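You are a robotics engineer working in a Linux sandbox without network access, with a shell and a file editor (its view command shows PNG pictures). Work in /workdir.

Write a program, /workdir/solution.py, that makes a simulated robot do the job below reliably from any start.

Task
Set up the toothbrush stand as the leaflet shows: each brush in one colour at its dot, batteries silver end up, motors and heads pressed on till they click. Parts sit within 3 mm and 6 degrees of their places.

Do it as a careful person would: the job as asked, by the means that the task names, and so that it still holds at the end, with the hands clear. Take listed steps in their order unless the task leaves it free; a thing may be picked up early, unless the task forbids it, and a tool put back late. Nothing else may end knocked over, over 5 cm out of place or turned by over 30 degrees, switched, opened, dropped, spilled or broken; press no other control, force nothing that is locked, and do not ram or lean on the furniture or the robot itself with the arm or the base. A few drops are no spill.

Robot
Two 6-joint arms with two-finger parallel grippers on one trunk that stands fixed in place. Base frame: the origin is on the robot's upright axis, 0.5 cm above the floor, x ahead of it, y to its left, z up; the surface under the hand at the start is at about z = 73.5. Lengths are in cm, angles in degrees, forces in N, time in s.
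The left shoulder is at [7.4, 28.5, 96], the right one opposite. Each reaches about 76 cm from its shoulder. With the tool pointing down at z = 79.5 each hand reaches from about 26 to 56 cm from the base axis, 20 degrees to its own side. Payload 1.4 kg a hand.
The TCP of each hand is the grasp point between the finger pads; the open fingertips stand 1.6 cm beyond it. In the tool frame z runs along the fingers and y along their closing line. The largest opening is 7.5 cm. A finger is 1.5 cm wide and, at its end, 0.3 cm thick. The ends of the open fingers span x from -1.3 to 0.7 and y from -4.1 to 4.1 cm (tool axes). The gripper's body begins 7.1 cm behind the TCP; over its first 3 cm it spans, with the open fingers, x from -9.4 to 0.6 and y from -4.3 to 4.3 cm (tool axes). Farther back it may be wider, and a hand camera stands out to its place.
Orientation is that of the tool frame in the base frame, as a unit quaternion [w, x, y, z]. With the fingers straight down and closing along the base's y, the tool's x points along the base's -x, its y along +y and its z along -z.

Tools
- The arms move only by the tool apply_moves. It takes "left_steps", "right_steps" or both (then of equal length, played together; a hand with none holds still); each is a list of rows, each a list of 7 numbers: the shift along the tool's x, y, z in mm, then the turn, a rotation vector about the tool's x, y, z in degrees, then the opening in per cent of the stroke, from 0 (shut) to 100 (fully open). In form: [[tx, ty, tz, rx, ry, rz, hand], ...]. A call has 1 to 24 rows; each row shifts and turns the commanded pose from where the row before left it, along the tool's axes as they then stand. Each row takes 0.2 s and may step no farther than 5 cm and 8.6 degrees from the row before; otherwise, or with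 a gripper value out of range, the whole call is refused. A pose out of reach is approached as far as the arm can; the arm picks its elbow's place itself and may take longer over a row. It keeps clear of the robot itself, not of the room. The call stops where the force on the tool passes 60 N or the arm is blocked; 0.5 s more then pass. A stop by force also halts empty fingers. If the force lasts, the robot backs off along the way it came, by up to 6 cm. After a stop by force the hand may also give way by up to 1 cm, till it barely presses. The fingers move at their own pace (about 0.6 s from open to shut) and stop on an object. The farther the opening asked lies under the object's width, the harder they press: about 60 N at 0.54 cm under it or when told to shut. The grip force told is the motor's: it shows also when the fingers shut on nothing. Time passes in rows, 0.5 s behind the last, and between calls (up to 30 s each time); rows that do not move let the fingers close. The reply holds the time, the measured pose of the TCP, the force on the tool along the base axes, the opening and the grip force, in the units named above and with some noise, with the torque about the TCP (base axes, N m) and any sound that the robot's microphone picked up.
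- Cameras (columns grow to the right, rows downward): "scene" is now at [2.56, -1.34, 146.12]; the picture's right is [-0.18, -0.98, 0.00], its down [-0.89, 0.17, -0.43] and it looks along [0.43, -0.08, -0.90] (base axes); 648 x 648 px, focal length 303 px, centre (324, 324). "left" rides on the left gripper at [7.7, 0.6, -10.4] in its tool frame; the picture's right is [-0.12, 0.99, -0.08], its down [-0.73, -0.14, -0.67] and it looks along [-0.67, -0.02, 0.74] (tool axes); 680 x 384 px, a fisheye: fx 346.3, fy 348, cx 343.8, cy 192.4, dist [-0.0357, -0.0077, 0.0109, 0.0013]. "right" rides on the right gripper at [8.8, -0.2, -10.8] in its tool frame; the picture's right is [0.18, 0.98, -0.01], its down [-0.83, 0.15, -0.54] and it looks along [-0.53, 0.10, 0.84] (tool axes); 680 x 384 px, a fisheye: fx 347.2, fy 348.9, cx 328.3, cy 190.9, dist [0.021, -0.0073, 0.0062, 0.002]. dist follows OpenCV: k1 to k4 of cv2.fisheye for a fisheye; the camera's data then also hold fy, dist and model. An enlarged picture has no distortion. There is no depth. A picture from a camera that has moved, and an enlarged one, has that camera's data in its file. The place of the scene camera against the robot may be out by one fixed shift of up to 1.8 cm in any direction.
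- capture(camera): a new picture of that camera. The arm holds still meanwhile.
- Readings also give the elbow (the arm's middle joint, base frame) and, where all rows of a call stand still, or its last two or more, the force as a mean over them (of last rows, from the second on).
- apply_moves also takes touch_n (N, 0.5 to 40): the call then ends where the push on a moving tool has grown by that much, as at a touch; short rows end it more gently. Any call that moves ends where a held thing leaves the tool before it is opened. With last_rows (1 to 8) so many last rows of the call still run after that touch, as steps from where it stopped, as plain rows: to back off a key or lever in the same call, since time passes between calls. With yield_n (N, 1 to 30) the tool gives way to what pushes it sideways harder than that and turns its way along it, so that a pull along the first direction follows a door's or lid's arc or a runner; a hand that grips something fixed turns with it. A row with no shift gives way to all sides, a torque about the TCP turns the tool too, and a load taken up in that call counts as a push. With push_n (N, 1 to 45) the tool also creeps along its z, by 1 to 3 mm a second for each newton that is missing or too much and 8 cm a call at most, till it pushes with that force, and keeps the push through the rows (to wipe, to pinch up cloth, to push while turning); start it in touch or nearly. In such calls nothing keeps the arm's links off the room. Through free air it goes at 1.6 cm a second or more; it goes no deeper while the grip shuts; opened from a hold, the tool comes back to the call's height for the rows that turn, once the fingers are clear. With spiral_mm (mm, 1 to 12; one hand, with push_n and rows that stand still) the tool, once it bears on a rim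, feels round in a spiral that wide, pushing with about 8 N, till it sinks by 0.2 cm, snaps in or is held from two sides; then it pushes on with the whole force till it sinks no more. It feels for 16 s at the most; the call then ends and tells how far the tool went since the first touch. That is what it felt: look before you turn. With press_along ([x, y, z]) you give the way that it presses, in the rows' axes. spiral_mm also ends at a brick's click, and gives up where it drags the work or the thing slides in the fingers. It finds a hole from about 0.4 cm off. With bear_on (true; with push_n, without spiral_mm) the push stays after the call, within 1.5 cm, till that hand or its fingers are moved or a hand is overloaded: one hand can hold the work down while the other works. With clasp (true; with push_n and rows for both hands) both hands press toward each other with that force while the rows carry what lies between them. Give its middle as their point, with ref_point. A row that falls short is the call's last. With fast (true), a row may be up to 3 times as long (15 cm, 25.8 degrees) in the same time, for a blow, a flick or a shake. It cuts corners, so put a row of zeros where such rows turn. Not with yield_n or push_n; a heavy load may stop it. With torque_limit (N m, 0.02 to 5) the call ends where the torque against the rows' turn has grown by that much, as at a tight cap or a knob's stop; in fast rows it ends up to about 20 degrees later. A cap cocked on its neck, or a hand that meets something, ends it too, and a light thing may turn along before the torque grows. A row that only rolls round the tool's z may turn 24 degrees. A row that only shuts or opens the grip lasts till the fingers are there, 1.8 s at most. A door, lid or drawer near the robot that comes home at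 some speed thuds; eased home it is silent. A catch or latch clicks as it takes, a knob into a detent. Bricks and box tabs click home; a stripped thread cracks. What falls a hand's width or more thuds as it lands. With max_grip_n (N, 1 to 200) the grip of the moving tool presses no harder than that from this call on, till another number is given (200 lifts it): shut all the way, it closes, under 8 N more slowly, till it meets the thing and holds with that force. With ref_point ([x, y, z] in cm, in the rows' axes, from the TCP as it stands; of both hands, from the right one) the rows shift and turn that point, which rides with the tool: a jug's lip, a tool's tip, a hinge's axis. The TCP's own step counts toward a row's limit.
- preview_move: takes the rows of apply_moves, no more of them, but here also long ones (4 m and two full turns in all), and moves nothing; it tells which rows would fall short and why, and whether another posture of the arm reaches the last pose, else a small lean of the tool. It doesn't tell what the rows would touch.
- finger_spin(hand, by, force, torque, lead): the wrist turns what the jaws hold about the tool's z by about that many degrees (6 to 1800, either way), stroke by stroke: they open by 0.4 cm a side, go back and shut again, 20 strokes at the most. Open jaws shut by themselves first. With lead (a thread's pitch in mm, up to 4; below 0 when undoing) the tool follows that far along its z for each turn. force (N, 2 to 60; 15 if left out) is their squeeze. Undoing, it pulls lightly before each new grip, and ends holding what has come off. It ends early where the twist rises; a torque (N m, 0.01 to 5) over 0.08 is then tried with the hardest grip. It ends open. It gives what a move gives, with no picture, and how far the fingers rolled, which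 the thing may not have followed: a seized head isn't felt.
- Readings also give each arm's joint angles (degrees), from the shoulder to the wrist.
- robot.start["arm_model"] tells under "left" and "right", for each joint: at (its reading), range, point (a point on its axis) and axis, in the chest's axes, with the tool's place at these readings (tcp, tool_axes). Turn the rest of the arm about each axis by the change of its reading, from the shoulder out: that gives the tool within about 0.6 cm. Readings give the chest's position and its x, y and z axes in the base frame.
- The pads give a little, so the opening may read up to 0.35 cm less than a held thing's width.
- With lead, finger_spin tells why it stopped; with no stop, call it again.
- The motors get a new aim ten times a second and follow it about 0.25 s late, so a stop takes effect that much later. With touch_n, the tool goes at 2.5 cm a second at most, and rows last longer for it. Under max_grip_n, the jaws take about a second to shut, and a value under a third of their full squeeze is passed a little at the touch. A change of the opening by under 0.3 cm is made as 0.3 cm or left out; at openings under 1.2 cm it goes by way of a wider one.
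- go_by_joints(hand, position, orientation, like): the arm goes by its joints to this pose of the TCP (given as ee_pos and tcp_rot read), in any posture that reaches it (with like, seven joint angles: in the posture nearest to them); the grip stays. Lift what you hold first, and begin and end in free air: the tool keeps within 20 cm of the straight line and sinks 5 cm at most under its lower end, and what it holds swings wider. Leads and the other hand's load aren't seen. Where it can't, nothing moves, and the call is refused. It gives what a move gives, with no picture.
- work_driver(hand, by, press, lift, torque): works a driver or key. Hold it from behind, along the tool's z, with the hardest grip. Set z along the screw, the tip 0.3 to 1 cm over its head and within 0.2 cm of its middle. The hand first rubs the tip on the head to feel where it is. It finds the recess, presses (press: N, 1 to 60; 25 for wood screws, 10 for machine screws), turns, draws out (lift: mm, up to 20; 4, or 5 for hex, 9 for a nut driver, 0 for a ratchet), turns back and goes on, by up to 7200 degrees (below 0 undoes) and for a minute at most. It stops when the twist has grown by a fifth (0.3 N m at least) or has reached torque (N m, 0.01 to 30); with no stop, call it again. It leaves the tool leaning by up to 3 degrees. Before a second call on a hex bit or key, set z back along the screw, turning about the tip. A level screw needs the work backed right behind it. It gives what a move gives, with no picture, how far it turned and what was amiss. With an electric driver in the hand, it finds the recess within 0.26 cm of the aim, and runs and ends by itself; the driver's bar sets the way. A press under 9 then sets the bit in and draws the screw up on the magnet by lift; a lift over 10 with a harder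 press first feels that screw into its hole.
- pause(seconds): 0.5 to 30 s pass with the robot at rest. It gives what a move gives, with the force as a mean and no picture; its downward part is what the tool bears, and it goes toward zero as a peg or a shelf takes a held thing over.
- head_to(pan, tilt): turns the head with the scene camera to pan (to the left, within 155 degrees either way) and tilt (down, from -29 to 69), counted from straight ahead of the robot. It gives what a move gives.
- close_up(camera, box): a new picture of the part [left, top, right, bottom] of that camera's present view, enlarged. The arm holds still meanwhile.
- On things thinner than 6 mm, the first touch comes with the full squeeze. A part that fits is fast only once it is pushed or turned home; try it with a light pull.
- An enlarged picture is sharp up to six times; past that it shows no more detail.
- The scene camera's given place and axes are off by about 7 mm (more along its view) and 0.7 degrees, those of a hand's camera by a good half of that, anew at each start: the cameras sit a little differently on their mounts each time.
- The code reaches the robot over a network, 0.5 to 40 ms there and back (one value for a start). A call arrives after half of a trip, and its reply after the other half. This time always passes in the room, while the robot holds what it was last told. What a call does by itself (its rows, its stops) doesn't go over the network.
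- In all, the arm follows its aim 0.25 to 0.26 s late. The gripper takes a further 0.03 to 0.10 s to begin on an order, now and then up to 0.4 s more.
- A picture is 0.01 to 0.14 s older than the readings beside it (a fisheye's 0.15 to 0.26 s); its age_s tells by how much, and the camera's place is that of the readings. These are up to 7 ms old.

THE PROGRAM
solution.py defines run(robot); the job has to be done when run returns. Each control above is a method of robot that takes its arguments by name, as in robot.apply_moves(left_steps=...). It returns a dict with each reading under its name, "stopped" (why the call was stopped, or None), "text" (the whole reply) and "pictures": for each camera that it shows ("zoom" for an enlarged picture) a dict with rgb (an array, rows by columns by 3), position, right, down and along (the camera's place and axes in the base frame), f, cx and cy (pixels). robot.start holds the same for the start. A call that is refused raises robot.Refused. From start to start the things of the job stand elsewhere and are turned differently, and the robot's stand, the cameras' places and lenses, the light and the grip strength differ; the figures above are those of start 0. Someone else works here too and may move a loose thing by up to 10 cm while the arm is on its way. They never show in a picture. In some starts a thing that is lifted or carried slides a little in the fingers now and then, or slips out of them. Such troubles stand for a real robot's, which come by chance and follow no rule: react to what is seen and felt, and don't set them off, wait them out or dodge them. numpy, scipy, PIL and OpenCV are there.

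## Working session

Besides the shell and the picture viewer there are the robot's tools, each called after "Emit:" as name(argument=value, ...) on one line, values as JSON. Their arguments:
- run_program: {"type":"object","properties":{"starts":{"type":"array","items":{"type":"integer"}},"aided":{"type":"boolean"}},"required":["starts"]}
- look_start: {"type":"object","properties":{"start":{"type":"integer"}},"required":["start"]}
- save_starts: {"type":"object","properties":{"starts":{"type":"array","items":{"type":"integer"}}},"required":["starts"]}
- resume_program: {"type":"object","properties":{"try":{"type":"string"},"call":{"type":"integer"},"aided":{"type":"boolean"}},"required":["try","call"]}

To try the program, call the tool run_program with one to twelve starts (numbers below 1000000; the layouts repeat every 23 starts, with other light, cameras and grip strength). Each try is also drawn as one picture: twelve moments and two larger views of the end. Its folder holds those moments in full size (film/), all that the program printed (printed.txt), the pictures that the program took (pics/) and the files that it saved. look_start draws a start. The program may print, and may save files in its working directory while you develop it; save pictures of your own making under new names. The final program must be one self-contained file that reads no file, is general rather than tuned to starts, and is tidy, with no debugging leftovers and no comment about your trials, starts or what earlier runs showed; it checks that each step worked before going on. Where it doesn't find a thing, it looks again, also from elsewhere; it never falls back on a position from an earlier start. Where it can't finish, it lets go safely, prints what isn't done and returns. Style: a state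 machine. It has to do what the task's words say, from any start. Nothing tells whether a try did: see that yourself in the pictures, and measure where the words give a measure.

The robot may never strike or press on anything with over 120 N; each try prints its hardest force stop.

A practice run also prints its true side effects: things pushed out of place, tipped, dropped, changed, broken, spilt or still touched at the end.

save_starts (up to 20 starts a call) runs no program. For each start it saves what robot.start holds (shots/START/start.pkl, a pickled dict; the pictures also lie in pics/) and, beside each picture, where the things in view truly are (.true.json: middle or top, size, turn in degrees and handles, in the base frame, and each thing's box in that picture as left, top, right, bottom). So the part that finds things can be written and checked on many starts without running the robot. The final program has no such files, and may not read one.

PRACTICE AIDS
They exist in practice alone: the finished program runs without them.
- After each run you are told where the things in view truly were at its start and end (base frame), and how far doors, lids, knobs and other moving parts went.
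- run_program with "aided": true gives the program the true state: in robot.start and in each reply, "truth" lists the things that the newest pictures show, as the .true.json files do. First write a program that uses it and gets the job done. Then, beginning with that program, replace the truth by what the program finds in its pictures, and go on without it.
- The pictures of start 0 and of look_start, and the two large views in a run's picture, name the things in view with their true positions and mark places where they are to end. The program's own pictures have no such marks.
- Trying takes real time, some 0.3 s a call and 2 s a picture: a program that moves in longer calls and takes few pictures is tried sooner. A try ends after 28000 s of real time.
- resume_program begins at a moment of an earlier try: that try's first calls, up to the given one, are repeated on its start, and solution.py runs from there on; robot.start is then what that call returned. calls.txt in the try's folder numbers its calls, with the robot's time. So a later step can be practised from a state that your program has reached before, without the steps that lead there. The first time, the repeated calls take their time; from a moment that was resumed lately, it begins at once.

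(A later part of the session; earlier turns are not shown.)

View /workdir/dev/a.png

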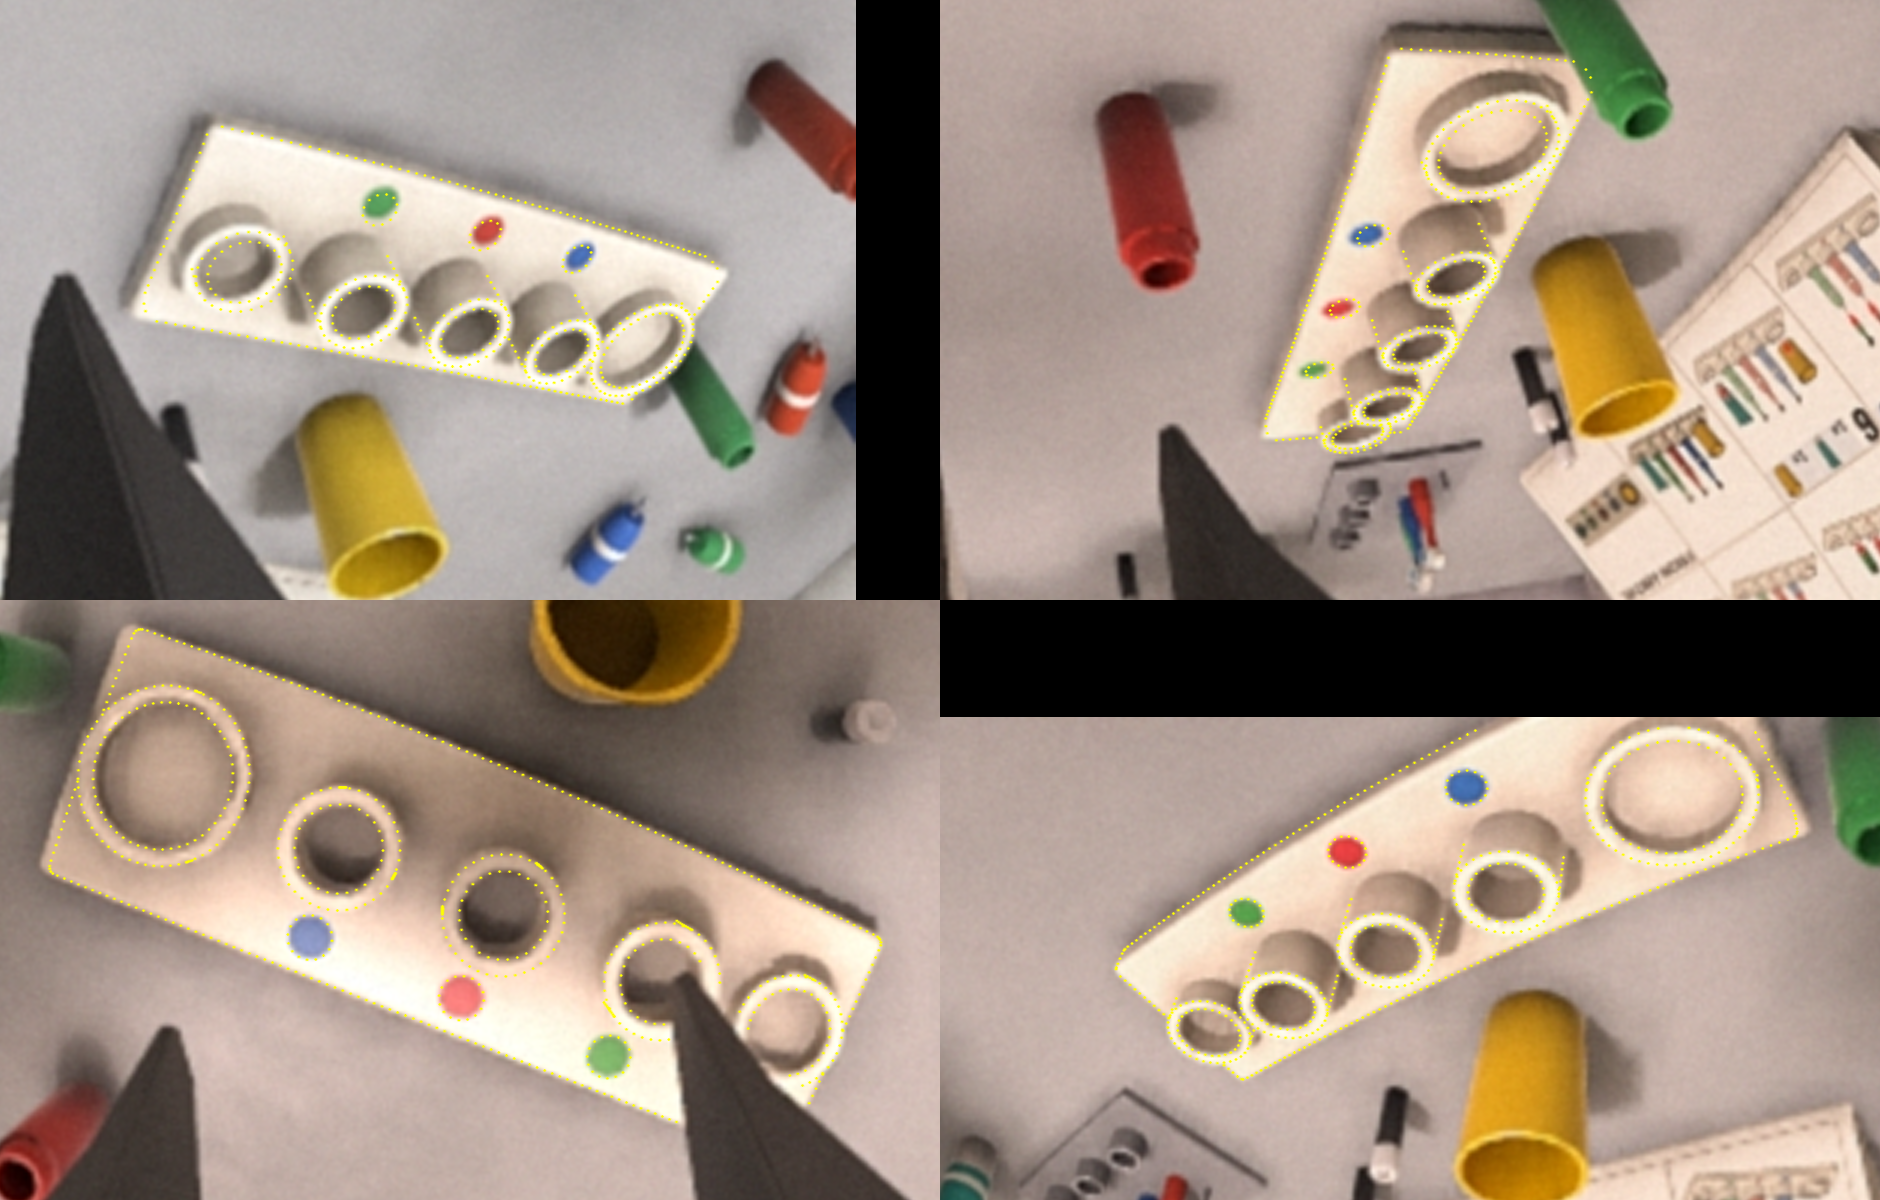

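```bash
cd /workdir && wc -l src/*.py dev/*.py && cat src/a_base.py src/b_vision.py
```

```text
  198 src/a_base.py
  419 src/b_vision.py
  168 src/c_parts.py
  268 src/d_arm.py
  113 src/e_space.py
  116 src/f_see.py
   85 src/h_job.py
   36 src/z_dbg.py
   17 dev/an2.py
   10 dev/an4.py
   11 dev/build.py
   53 dev/common.py
   33 dev/e2.py
   39 dev/e3.py
   24 dev/e4.py
   56 dev/explib.py
   32 dev/layouts.py
   42 dev/lib.py
   10 dev/mont.py
   10 dev/t1.py
   11 dev/t10.py
   13 dev/t11.py
   25 dev/t2.py
   28 dev/t3.py
   28 dev/t4.py
   37 dev/t5.py
    6 dev/t6.py
   61 dev/t7.py
   15 dev/t8.py
   11 dev/t9.py
   16 dev/t_kin.py
 1991 total
import itertools
import math
from dataclasses import dataclass

import cv2
import numpy as np
from scipy.linalg import block_diag
from scipy.sparse.csgraph import dijkstra
from scipy.spatial import ConvexHull
from scipy.spatial.transform import Rotation

UP = np.array([0.0, 0.0, 1.0])
DEG = math.pi / 180


# ---------------------------------------------------------------- geometry

def unit(v):
    v = np.asarray(v, float)
    return v / np.maximum(np.linalg.norm(v, axis=-1, keepdims=True), 1e-12)


def norm(v):
    return float(np.linalg.norm(v))


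def wrap(a):
    return (a + math.pi) % (2 * math.pi) - math.pi


def angle_between(a, b):
    return math.acos(float(np.clip(unit(a) @ unit(b), -1, 1)))


def rot(v):
    return cv2.Rodrigues(np.asarray(v, float))[0]


def rotvec(R):
    return Rotation.from_matrix(R).as_rotvec()


def turn_onto(a, b):
    """The smallest rotation that takes direction a to direction b."""
    c = np.cross(unit(a), unit(b))
    if norm(c) < 1e-9:
        c = np.cross(a, [0.6, 0.8, 0.0])
    return rot(unit(c) * angle_between(a, b))


def about(axis, angle):
    """Rotations about the x (0), y (1) or z (2) axis, one for each angle."""
    angle = np.asarray(angle, float)
    i, j = (axis + 1) % 3, (axis + 2) % 3
    R = np.zeros(angle.shape + (3, 3))
    R[..., axis, axis] = 1
    R[..., i, i] = R[..., j, j] = np.cos(angle)
    R[..., j, i], R[..., i, j] = np.sin(angle), -np.sin(angle)
    return R


def frame(R=None, p=(0, 0, 0)):
    R, p = np.eye(3) if R is None else R, np.asarray(p, float)
    T = np.zeros(np.broadcast_shapes(R.shape[:-2], p.shape[:-1]) + (4, 4))
    T[..., :3, :3], T[..., :3, 3], T[..., 3, 3] = R, p, 1
    return T


def inv(T):
    R = np.swapaxes(T[..., :3, :3], -1, -2)
    return frame(R, -(R @ T[..., :3, 3:])[..., 0])


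def apply(T, P):
    return np.asarray(P, float) @ T[:3, :3].T + T[:3, 3]


def apply_each(T, P):
    """Points (m, 3) carried by each of the poses (n, 4, 4)."""
    return P @ np.swapaxes(T[:, :3, :3], 1, 2) + T[:, None, :3, 3]


def shifted(T, d):
    return frame(T[..., :3, :3], T[..., :3, 3] + d)


def nudged(T, x):
    """T shifted by x[:3] and turned about its own origin by x[3:], in the outer axes."""
    return frame(rot(x[3:]) @ T[:3, :3], T[:3, 3] + x[:3])


def difference(A, B):
    """The x with nudged(B, x) == A."""
    return np.r_[A[:3, 3] - B[:3, 3], rotvec(A[:3, :3] @ B[:3, :3].T)]


def between(A, B, t):
    return nudged(A, t * difference(B, A))


def heading(a):
    return np.array([math.cos(a), math.sin(a), 0.0])


def bearing(v):
    return math.atan2(v[1], v[0])


def leaning(course, lean):
    """The tool's axes with its camera facing along course and its fingers leaning that way from straight down."""
    return about(2, course) @ about(1, math.pi - np.asarray(lean))


# -------------------------------------------------------------- kinematics

class Kinematics:
    """Closed-form model of one arm: yaw, three pitches, wrist yaw and roll."""

    def __init__(self, model, chest):
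        pts = np.array(model["point"]) + chest
        at = np.radians(model["at"])
        axes = np.array(model["tool_axes"])
        tcp = np.array(model["tcp"]) + chest
        self.base = np.array([pts[0, 0], pts[0, 1], pts[1, 2]])
        self.offset = norm(pts[1] - self.base)
        self.upper = norm(pts[3] - pts[1])
        self.fore = norm(pts[4] - pts[3])
        self.bend = at[3] - angle_between(pts[3] - pts[1], pts[4] - pts[3])
        yaw_axis = unit(model["axis"][5])
        wrist = pts[5] + yaw_axis * ((pts[6] - pts[5]) @ yaw_axis)
        self.link = norm(wrist - pts[4])
        self.tool = axes @ (tcp - wrist)
        span = np.radians(np.array(model["range"])[[0, 1, 3, 4, 5, 6]])
        if model["axis"][0][2] < 0:
            span[0] = -span[0, ::-1]
        span[2, 0] = self.bend
        span[4] -= math.pi / 2
        self.low, self.high = span.T

    def chain(self, q):
        """Shoulder, elbow, wrist pitch and wrist centre, for joints of shape (..., 6)."""
        q = np.asarray(q, float)
        out = np.stack([np.cos(q[..., 0]), np.sin(q[..., 0]), 0 * q[..., 0]], -1)

        def way(a):
            return np.sin(a)[..., None] * out + np.cos(a)[..., None] * UP

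        shoulder = self.base + self.offset * out
        elbow = shoulder + self.upper * way(q[..., 1])
        pitch = elbow + self.fore * way(q[..., 1] + q[..., 2] - self.bend)
        wrist = pitch + self.link * way(q[..., 1] + q[..., 2] + q[..., 3])
        return shoulder, elbow, pitch, wrist

    def forward(self, q):
        q = np.asarray(q, float)
        R = about(2, q[..., 0]) @ about(1, q[..., 1:4].sum(-1)) @ about(0, q[..., 4]) @ about(2, q[..., 5])
        return frame(R, self.chain(q)[3] + R @ self.tool)

    def axes(self, q):
        """A point on each joint's axis and its direction."""
        shoulder, elbow, pitch, wrist = self.chain(q)
        R = about(2, q[0]) @ about(1, q[1:4].sum())
        side = R[:, 1]
        roll = (R @ about(0, q[4]))[:, 2]
        return (np.array([self.base, shoulder, elbow, pitch, wrist, wrist]),
                np.array([UP, side, side, side, R[:, 0], roll]))

    def jacobian(self, q, point=None):
        at, way = self.axes(q)
        point = self.forward(q)[:3, 3] if point is None else point
        return np.vstack([np.cross(way, point - at).T, way.T])

    def inverse(self, T):
        """Joints for poses of shape (..., 4, 4) and their least distance to a joint's end."""
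        R = T[..., :3, :3]
        w = T[..., :3, 3] - R @ self.tool - self.base
        q0 = np.arctan2(w[..., 1], w[..., 0])
        c, s = np.cos(q0)[..., None], np.sin(q0)[..., None]
        radial = c * R[..., 0, :] + s * R[..., 1, :]
        side = c * R[..., 1, :] - s * R[..., 0, :]
        q4 = -np.arcsin(np.clip(side[..., 2], -1, 1))
        q5 = np.arctan2(side[..., 0], side[..., 1])
        total = np.arctan2(radial[..., 2], R[..., 2, 2]) % (2 * math.pi)
        r = np.hypot(w[..., 0], w[..., 1]) - self.offset - self.link * np.sin(total)
        z = w[..., 2] - self.link * np.cos(total)
        cosine = (r * r + z * z - self.upper ** 2 - self.fore ** 2) / (2 * self.upper * self.fore)
        fold = np.arccos(np.clip(cosine, -1, 1))
        q1 = np.arctan2(r, z) - np.arctan2(self.fore * np.sin(fold), self.upper + self.fore * np.cos(fold))
        q2 = fold + self.bend
        q = np.stack([q0, q1, q2, total - q1 - q2, q4, q5], -1)
        room = np.minimum(q - self.low, self.high - q)
        room[..., 2] = np.where(cosine > 1, 1 - cosine, np.minimum(0.4 * fold, room[..., 2]))
        return q, room.min(-1)


def read_pose(reply, side):
    w, x, y, z = reply[side + "_tcp_rot"]
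    return frame(Rotation.from_quat([x, y, z, w]).as_matrix(), reply[side + "_ee_pos"])


# ------------------------------------------------------------------ shapes

PAINT = {"table": (140, 140, 140), "red": (190, 40, 38), "green": (48, 135, 52), "blue": (42, 90, 180),
         "yellow": (205, 155, 28), "teal": (32, 145, 135), "white": (225, 225, 220),
         "silver": (185, 185, 185), "black": (42, 42, 42), "robot": (62, 62, 62), "grey": (125, 125, 128),
         "steel": (140, 140, 140)}
PAINT_ID = {name: i for i, name in enumerate(PAINT)}
LINEAR = ((np.arange(256) / 255) ** 2.2).astype(np.float32)


def tone(light):
    """Log colour, in which brightness and colour cast only add a constant."""
    return np.log(light + 0.004) / 2.2


PAINT_LOG = tone(LINEAR[np.array(list(PAINT.values()))])
PAINT_LIGHT = PAINT_LOG.mean(1)
PAINT_HUE = PAINT_LOG - PAINT_LIGHT[:, None]


class Lathe:
    """A surface of revolution. The profile runs (radius, height, paint) with the material on its left."""

    def __init__(self, profile, at=None):
        self.at = np.eye(4) if at is None else at
        self.back = inv(self.at)
        self.pts = np.array([p[:2] for p in profile], float)
        self.paint = np.array([PAINT_ID[p[2]] for p in profile[:-1]])
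        run = np.diff(self.pts, axis=0)
        self.length = np.linalg.norm(run, axis=1)
        self.run = run / self.length[:, None]
        self.normal = np.stack([self.run[:, 1], -self.run[:, 0]], 1)
        low, high = self.pts[:, 1].min(), self.pts[:, 1].max()
        self.middle = apply(self.at, [0, 0, (low + high) / 2])
        self.reach = math.hypot(self.pts[:, 0].max(), (high - low) / 2)

    def edges(self, eye, step):
        """Points and tangents on the lines that an eye would see as edges, hidden or not."""
        e = apply(self.back, eye)
        rho, toward = math.hypot(e[0], e[1]), math.atan2(e[1], e[0])
        points, tangents = [np.zeros((0, 3))], [np.zeros((0, 3))]
        last = len(self.paint) - 1
        for i, (r, h) in enumerate(self.pts):
            if r < 1e-3:
                continue
            count = max(8, 4 * round(math.pi * r / step / 2))
            phi = toward + (np.arange(count) + 0.5) * 2 * math.pi / count
            a, b = max(i - 1, 0), min(i, last)
            fa, fb = (n[0] * (rho * np.cos(phi - toward) - r) + n[1] * (e[2] - h) > 0
                      for n in self.normal[[a, b]])
            sharp = self.paint[a] != self.paint[b] or self.normal[a] @ self.run[b] < -0.8 or last == 0
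            phi = phi[(fa | fb) if sharp else (fa != fb)]
            points.append(np.stack([r * np.cos(phi), r * np.sin(phi), h + 0 * phi], 1))
            tangents.append(np.stack([-np.sin(phi), np.cos(phi), 0 * phi], 1))
        for (r, h), n, run, length in zip(self.pts, self.normal, self.run, self.length):
            count = round(length / step)
            if abs(n[0]) * rho < 1e-3 or count == 0:
                continue
            c = (r - n[1] * (e[2] - h) / n[0]) / rho
            if abs(c) < 0.98 and n[0] > 0:
                t = (np.arange(count)[:, None] + 0.5) * length / count
                for phi in (toward + math.acos(c), toward - math.acos(c)):
                    way = run[0] * heading(phi) + run[1] * UP
                    points.append(r * heading(phi) + h * UP + t * way)
                    tangents.append(np.tile(way, (count, 1)))
        return apply(self.at, np.vstack(points)), np.vstack(tangents) @ self.at[:3, :3].T

    def cast(self, eye, rays):
        """Distance, paint and surface normal where each ray first meets the surface."""
        e, d = apply(self.back, eye), rays @ self.at[:3, :3]
        nr, nh = self.normal.T
        r0, h0 = self.pts[:-1].T
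        k = nr * r0 + nh * (h0 - e[2])
        dd, ed, dz = (d[:, :2] ** 2).sum(1)[:, None], (d[:, :2] @ e[:2])[:, None], d[:, 2:]
        ee = e[:2] @ e[:2]
        a = nr * nr * dd - (nh * dz) ** 2
        b = nr * nr * ed + k * nh * dz
        disc = b * b - a * (nr * nr * ee - k * k)
        root = np.sqrt(np.maximum(disc, 0))
< truncated lines 334-361 >
...g.norm(self.pts - self.middle, axis=1).max()

    def edges(self, eye, step):
        front = self.planes[:, :3] @ eye + self.planes[:, 3] > 0
        fa, fb = front[self.pairs[:, 0]], front[self.pairs[:, 1]]
        points, tangents = [np.zeros((0, 3))], [np.zeros((0, 3))]
        for i, j in self.pairs[(fa != fb) | (fa & self.sharp), 2:]:
            run = self.pts[j] - self.pts[i]
            count = round(norm(run) / step + 0.2)
            points.append(self.pts[i] + (np.arange(count)[:, None] + 0.5) / max(count, 1) * run)
            tangents.append(np.tile(unit(run), (count, 1)))
        return np.vstack(points), np.vstack(tangents)

    def cast(self, eye, rays):
        slope = rays @ self.planes[:, :3].T
        slope = np.where(np.abs(slope) < 1e-12, 1e-12, slope)
        t = -(self.planes[:, :3] @ eye + self.planes[:, 3]) / slope
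        enter = np.where(slope < 0, t, -np.inf)
        which = enter.argmax(1)
        near, far = enter.max(1), np.where(slope > 0, t, np.inf).min(1)
        return (np.where((near < far) & (near > 0), near, np.inf), np.full(len(rays), self.paint),
                self.planes[which, :3])


class Body:
    """Shapes at a pose, at some scale."""

    def __init__(self, shapes, pose, scale=1.0):
        self.shapes, self.pose, self.scale = shapes, pose, scale

    def point(self, local):
        return apply(self.pose, np.asarray(local, float) * self.scale)

    def local(self, P):
        return apply(inv(self.pose), P) / self.scale

    def edges(self, eye, step):
        found = [s.edges(self.local(eye), step / self.scale) for s in self.shapes]
        return self.point(np.vstack([f[0] for f in found])), np.vstack([f[1] for f in found]) @ self.pose[:3, :3].T


def cast(bodies, eye, rays):
    """For each ray: distance, paint, upward part of the normal and index of the body that it meets."""
    depth = np.full(len(rays), np.inf)
    paint, level, owner = np.zeros(len(rays), int), np.ones(len(rays)), np.full(len(rays), -1)
    for k, body in enumerate(bodies):
        e, d = body.local(eye), rays @ body.pose[:3, :3]
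        for shape in body.shapes:
            m = shape.middle - e
            near = np.flatnonzero(m @ m - np.maximum(d @ m, 0) ** 2 < shape.reach ** 2)
            if len(near):
                t, p, n = shape.cast(e, d[near])
                first = t * body.scale < depth[near]
                i = near[first]
                depth[i], paint[i], owner[i] = t[first] * body.scale, p[first], k
                level[i] = n[first] @ body.pose[2, :3]
    return depth, paint, level, owner


# ---------------------------------------------------------------- pictures

def camera_pose(picture):
    u, _, vt = np.linalg.svd(np.array([picture["right"], picture["down"], picture["along"]]).T)
    return frame(u @ vt, picture["position"])


class View:
    """A picture with its lens and the best known pose of its camera."""

    def __init__(self, picture, pose=None):
        self.rgb = picture["rgb"]
        self.size = np.array(self.rgb.shape[1::-1])
        self.f = np.array([picture["f"], picture.get("fy", picture["f"])], float)
        self.centre = np.array([picture["cx"], picture["cy"]]) - 0.5
        self.dist = picture.get("dist") if picture.get("model") == "fisheye" else None
        self.pose = camera_pose(picture) if pose is None else pose
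        self.levels, self.paints, self.robot = {}, None, []

    @property
    def eye(self):
        return self.pose[:3, 3]

    @property
    def screens(self):
        """The bodies of the robot that stood in the picture."""
        return self.robot

    def bent(self, theta):
        k, t = self.dist, theta * theta
        return theta * (1 + t * (k[0] + t * (k[1] + t * (k[2] + t * k[3]))))

    def project(self, P):
        c = (np.asarray(P, float) - self.eye) @ self.pose[:3, :3]
        if self.dist is None:
            return c[..., :2] / np.maximum(c[..., 2:], 1e-3) * self.f + self.centre
        r = np.maximum(np.linalg.norm(c[..., :2], axis=-1, keepdims=True), 1e-9)
        return c[..., :2] / r * self.bent(np.arctan2(r, c[..., 2:])) * self.f + self.centre

    def rays(self, uv):
        m = (np.asarray(uv, float) - self.centre) / self.f
        if self.dist is None:
            return unit(np.concatenate([m, np.ones_like(m[..., :1])], -1)) @ self.pose[:3, :3].T
        r = np.maximum(np.linalg.norm(m, axis=-1, keepdims=True), 1e-9)
        table = np.linspace(0, 1.4, 400)
        theta = np.interp(r, self.bent(table), table)
        return np.concatenate([m / r * np.sin(theta), np.cos(theta)], -1) @ self.pose[:3, :3].T

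    def on_level(self, uv, z):
        d = self.rays(uv)
        return self.eye + d * (z - self.eye[2]) / np.minimum(d[..., 2:], -1e-3)

    def inside(self, uv, margin=0):
        return ((uv >= margin) & (uv <= self.size - 1 - margin)).all(-1)

    def pixel_size(self, P):
        """The length that one pixel covers at the point P."""
        side = unit(np.cross(P - self.eye, self.pose[:3, 1]))
        return 0.01 / max(norm(self.project(P + 0.01 * side) - self.project(P)), 1e-6)

    def level(self, k):
        """The smoothed picture in linear light at 1/k of its size."""
        if k not in self.levels:
            image = LINEAR[self.rgb]
            if k > 1:
                h, w = image.shape[0] // k, image.shape[1] // k
                image = cv2.resize(image[:h * k, :w * k], (w, h), interpolation=cv2.INTER_AREA)
            self.levels[k] = cv2.GaussianBlur(image, (0, 0), 0.8 if k == 1 else 0.6)
        return self.levels[k]

    def sample(self, uv, k=1):
        at = ((uv + 0.5) / k - 0.5).astype(np.float32)
        flat = at.reshape(len(at), -1, 2)
        got = cv2.remap(self.level(k), flat, None, cv2.INTER_LINEAR, borderMode=cv2.BORDER_REPLICATE)
        return got.reshape(*uv.shape[:-1], 3)


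class Outline:
    """The edges of one body that a view should show, each with the step in colour expected across it."""

    def __init__(self, view, body, others=(), spacing=6.0, side=1.5, clear=5.0):
        self.view, self.body = view, body
        pixel = view.pixel_size(body.point(body.shapes[0].middle))
        P, T = body.edges(view.eye, spacing * pixel)
        index = np.flatnonzero(view.inside(view.project(P), 3))
        P, T = P[index], T[index]
        uv = view.project(P)
        t = unit(view.project(P + 0.01 * T) - uv)
        n = np.stack([-t[:, 1], t[:, 0]], 1)
        steps = np.array([side, -side, clear, -clear])[:, None, None]
        rays = np.vstack([unit(P - view.eye), view.rays(uv + steps * n).reshape(-1, 3)])
        depth, paint, level, owner = (a.reshape(5, -1) for a in cast([body, *others], view.eye, rays))
        away = np.linalg.norm(P - view.eye, axis=1)
        seen = (depth[0] > away - 0.06) & ~((owner[1:] > 0) & (depth[1:] < away - 0.15)).any(0)
        seen &= (owner[1:3] == 0).any(0)
        hue = PAINT_HUE[paint[1]] - PAINT_HUE[paint[2]]
        shade = PAINT_LIGHT[paint] + 0.3 * np.maximum(level, 0)
        light = shade[1] - shade[2] + 0.1 * np.clip(np.minimum(depth[2], 1e3) - np.minimum(depth[1], 1e3), -1, 1)
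        size = np.linalg.norm(hue, axis=1)
        tinted = size > 0.3
        seen &= tinted | (np.abs(light) > 0.04) | (paint[1] != paint[2])
        probe = np.where(tinted[:, None], hue / np.maximum(size, 0.3)[:, None] ** 2, np.sign(light)[:, None] / 3)
        self.index, self.P, self.normal = index[seen], P[seen], n[seen]
        self.tinted, self.probe = tinted[seen], probe[seen].astype(np.float32)
        self.either = np.where(tinted | (np.abs(light) > 0.5), 0.0, np.where(paint[1] == paint[2], 0.25, 0.7))[seen]
        self.knee = np.where(tinted, 0.3, np.clip(0.2 * np.abs(light), 0.04, 0.2))[seen]
        self.paints = paint[1:3, seen].T

    def strength(self, step):
        """How much steps in log colour, of shape (edges, n, 3), look like the expected ones: 0 to 1."""
        g = np.einsum("ijk,ik->ij", step, self.probe)
        g = np.maximum(g, -self.either[:, None] * g) / self.knee[:, None]
        return g * g / (1 + g * g), g

    def scores(self, uv, k):
        """The mean strength for each of many placements; uv has the shape (edges, placements, 2)."""
        across = 1.2 * k * self.normal[:, None]
        step = tone(self.view.sample(uv + across, k)) - tone(self.view.sample(uv - across, k))
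        return (self.strength(step)[0] * self.view.inside(uv)).mean(0)

    def match(self, k, reach):
        """The offset along each normal to the best edge within reach pixels, and its strength."""
        count = math.ceil(reach / k * 2) + 4
        offsets = np.arange(-count, count + 1) * k / 2
        line = self.view.project(self.P)[:, None] + offsets[:, None] * self.normal[:, None]
        along = self.normal[:, None, ::-1] * [1.5 * k, -1.5 * k]
        rgb = sum(self.view.sample(line + s * along, k) for s in (-1, 0, 1)) / 3
        tones = tone(rgb)
        power, g = self.strength(tones[:, 4:] - tones[:, :-4])
        offsets = offsets[2:-2]
        peak = np.zeros_like(g, bool)
        peak[:, 1:-1] = (g[:, 1:-1] >= g[:, :-2]) & (g[:, 1:-1] > g[:, 2:])
        merit = peak * np.sqrt(power * g) * np.exp(-(offsets / reach) ** 2)
        rows, best = np.arange(len(g)), merit.argmax(1)
        step = rgb[:, 4:] - rgb[:, :-4]
        slope = np.einsum("ijk,ik->ij", step, step[rows, best])
        top = np.where(np.abs(np.arange(len(offsets)) - best[:, None]) <= 2, slope, -1).argmax(1)
        top = np.clip(top, 1, len(offsets) - 2)
        a, b, c = slope[rows, top - 1], slope[rows, top], slope[rows, top + 1]
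        fine = np.clip((c - a) / np.maximum(2 * (2 * b - a - c), 1e-6), -1, 1)
        return offsets[top] + fine * k / 2, power[rows, best] * peak[rows, best]

    def gradient(self):
        """Pixels along each normal for a shift of the edge's point."""
        base = self.view.project(self.P)
        return np.stack([((self.view.project(self.P + 0.01 * e) - base) * self.normal).sum(1) / 0.01
                         for e in np.eye(3)], 1)


# ----------------------------------------------------------------- fitting

def leeway(shift, turn, axes=None):
    """The information matrix of a pose known to within shift (cm) and turn (degrees) along some axes."""
    sigma = np.r_[np.broadcast_to(shift, 3), np.broadcast_to(turn, 3) * DEG]
    A = np.kron(np.eye(2), np.eye(3) if axes is None else axes)
    return A @ np.diag(sigma ** -2.0) @ A.T


def best_shift(outlines, reach, k):
    """The shift in pixels, within reach, that lays the outlines best on their picture, and its score."""
    ticks = np.arange(-round(reach / k), round(reach / k) + 1) * float(k)
    grid = np.stack(np.meshgrid(ticks, ticks), -1).reshape(-1, 2)
    outlines = [o for o in outlines if len(o.P)]
    if not outlines:
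        return np.zeros(2), 0.0
    score = sum(len(o.P) * o.scores(o.view.project(o.P)[:, None] + grid, k) for o in outlines)
    score /= sum(len(o.P) for o in outlines)
    best = (score * (1 - 0.15 * (grid ** 2).sum(1) / reach ** 2)).argmax()
    return grid[best], float(score[best])


def aim_view(view, bodies, others, reach, k):
    """Turns the view's camera so that the bodies fall on their edges; reach is in pixels."""
    outlines = [Outline(view, b, [o for o in (*bodies, *others) if o is not b], 2.5 * k, 0.8 * k) for b in bodies]
    shift, score = best_shift(outlines, reach, k)
    if score > 0:
        uv = view.project(np.vstack([o.P for o in outlines])).mean(0)
        view.pose = frame(turn_onto(view.rays(uv + shift), view.rays(uv)) @ view.pose[:3, :3], view.eye)
    return score


def aim_body(view, body, others, reach, k):
    """Shifts the body across the line of sight so that it falls on its edges."""
    outline = Outline(view, body, others, 2.0 * k, 0.8 * k)
    shift, score = best_shift([outline], reach, k)
    if score > 0:
        middle = outline.P.mean(0)
        seen = view.eye + view.rays(view.project(middle) + shift) * norm(middle - view.eye)
        body.pose = shifted(body.pose, seen - middle)
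    return score


class Fit:
    """Lays bodies on their edges in some views, by moving the bodies and cameras that are set free."""

    def __init__(self):
        self.free, self.pairs = [], []
        self.support, self.cover = {}, None

    def loosen(self, item, information, prior=None):
        self.free.append((item, item.pose.copy() if prior is None else prior, information))
        return self

    def watch(self, view, bodies, others=()):
        for body in bodies:
            self.pairs.append((view, body, [o for o in (*bodies, *others) if o is not body]))
        return self

    def solve(self, stages=((4, 12), (2, 6), (2, 4), (1, 3), (1, 2))):
        slot = {id(item): 6 * i for i, (item, _, _) in enumerate(self.free)}
        for k, reach in stages:
            rows, offsets, powers, spans = [np.zeros((0, 6 * len(self.free)))], [[]], [[]], []
            for view, body, others in self.pairs:
                outline = Outline(view, body, others, spacing=3.0 + 1.5 * k, side=0.7 + 0.6 * k)
                spans.append((body, len(outline.P)))
                if not len(outline.P):
                    continue
                offset, power = outline.match(k, reach)
                g = outline.gradient()
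                J = np.zeros((len(g), 6 * len(self.free)))
                for item, sign in ((body, 1), (view, -1)):
                    if id(item) in slot:
                        J[:, slot[id(item)]:][:, :6] = sign * np.c_[g, np.cross(outline.P - item.pose[:3, 3], g)]
                rows.append(J)
                offsets.append(offset)
                powers.append(power)
            J, offset, power = np.vstack(rows), np.concatenate(offsets), np.concatenate(powers)
            prior = block_diag(*[info for _, _, info in self.free])
            pull = prior @ np.concatenate([difference(at, item.pose) for item, at, _ in self.free])
            x = np.zeros(len(pull))
            for width in np.geomspace(0.7 * reach, 0.5 * k, 6):
                w = power / (1 + ((offset - J @ x) / width) ** 2) ** 1.5 / (1.0 * k) ** 2
                H = (J.T * w) @ J + prior
                x = np.linalg.solve(H, (J.T * w) @ offset + pull)
            for item, _, _ in self.free:
                item.pose = nudged(item.pose, x[slot[id(item)]:][:6])
        self.cover = np.linalg.inv(H)
        good = (np.abs(offset - J @ x) < 1.1 * k) & (power > 0.3)
        self.support, start = {}, 0
        for body, count in spans:
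            self.support[id(body)] = self.support.get(id(body), 0) + np.array([good[start:start + count].sum(), count])
            start += count
        return self

    def share(self, body):
        """The share of the body's expected edges that the pictures bear out."""
        good, count = self.support[id(body)]
        return good / max(count, 15)

    def spread(self, item):
        i = 6 * [id(f[0]) for f in self.free].index(id(item))
        return self.cover[i:i + 6, i:i + 6]
```

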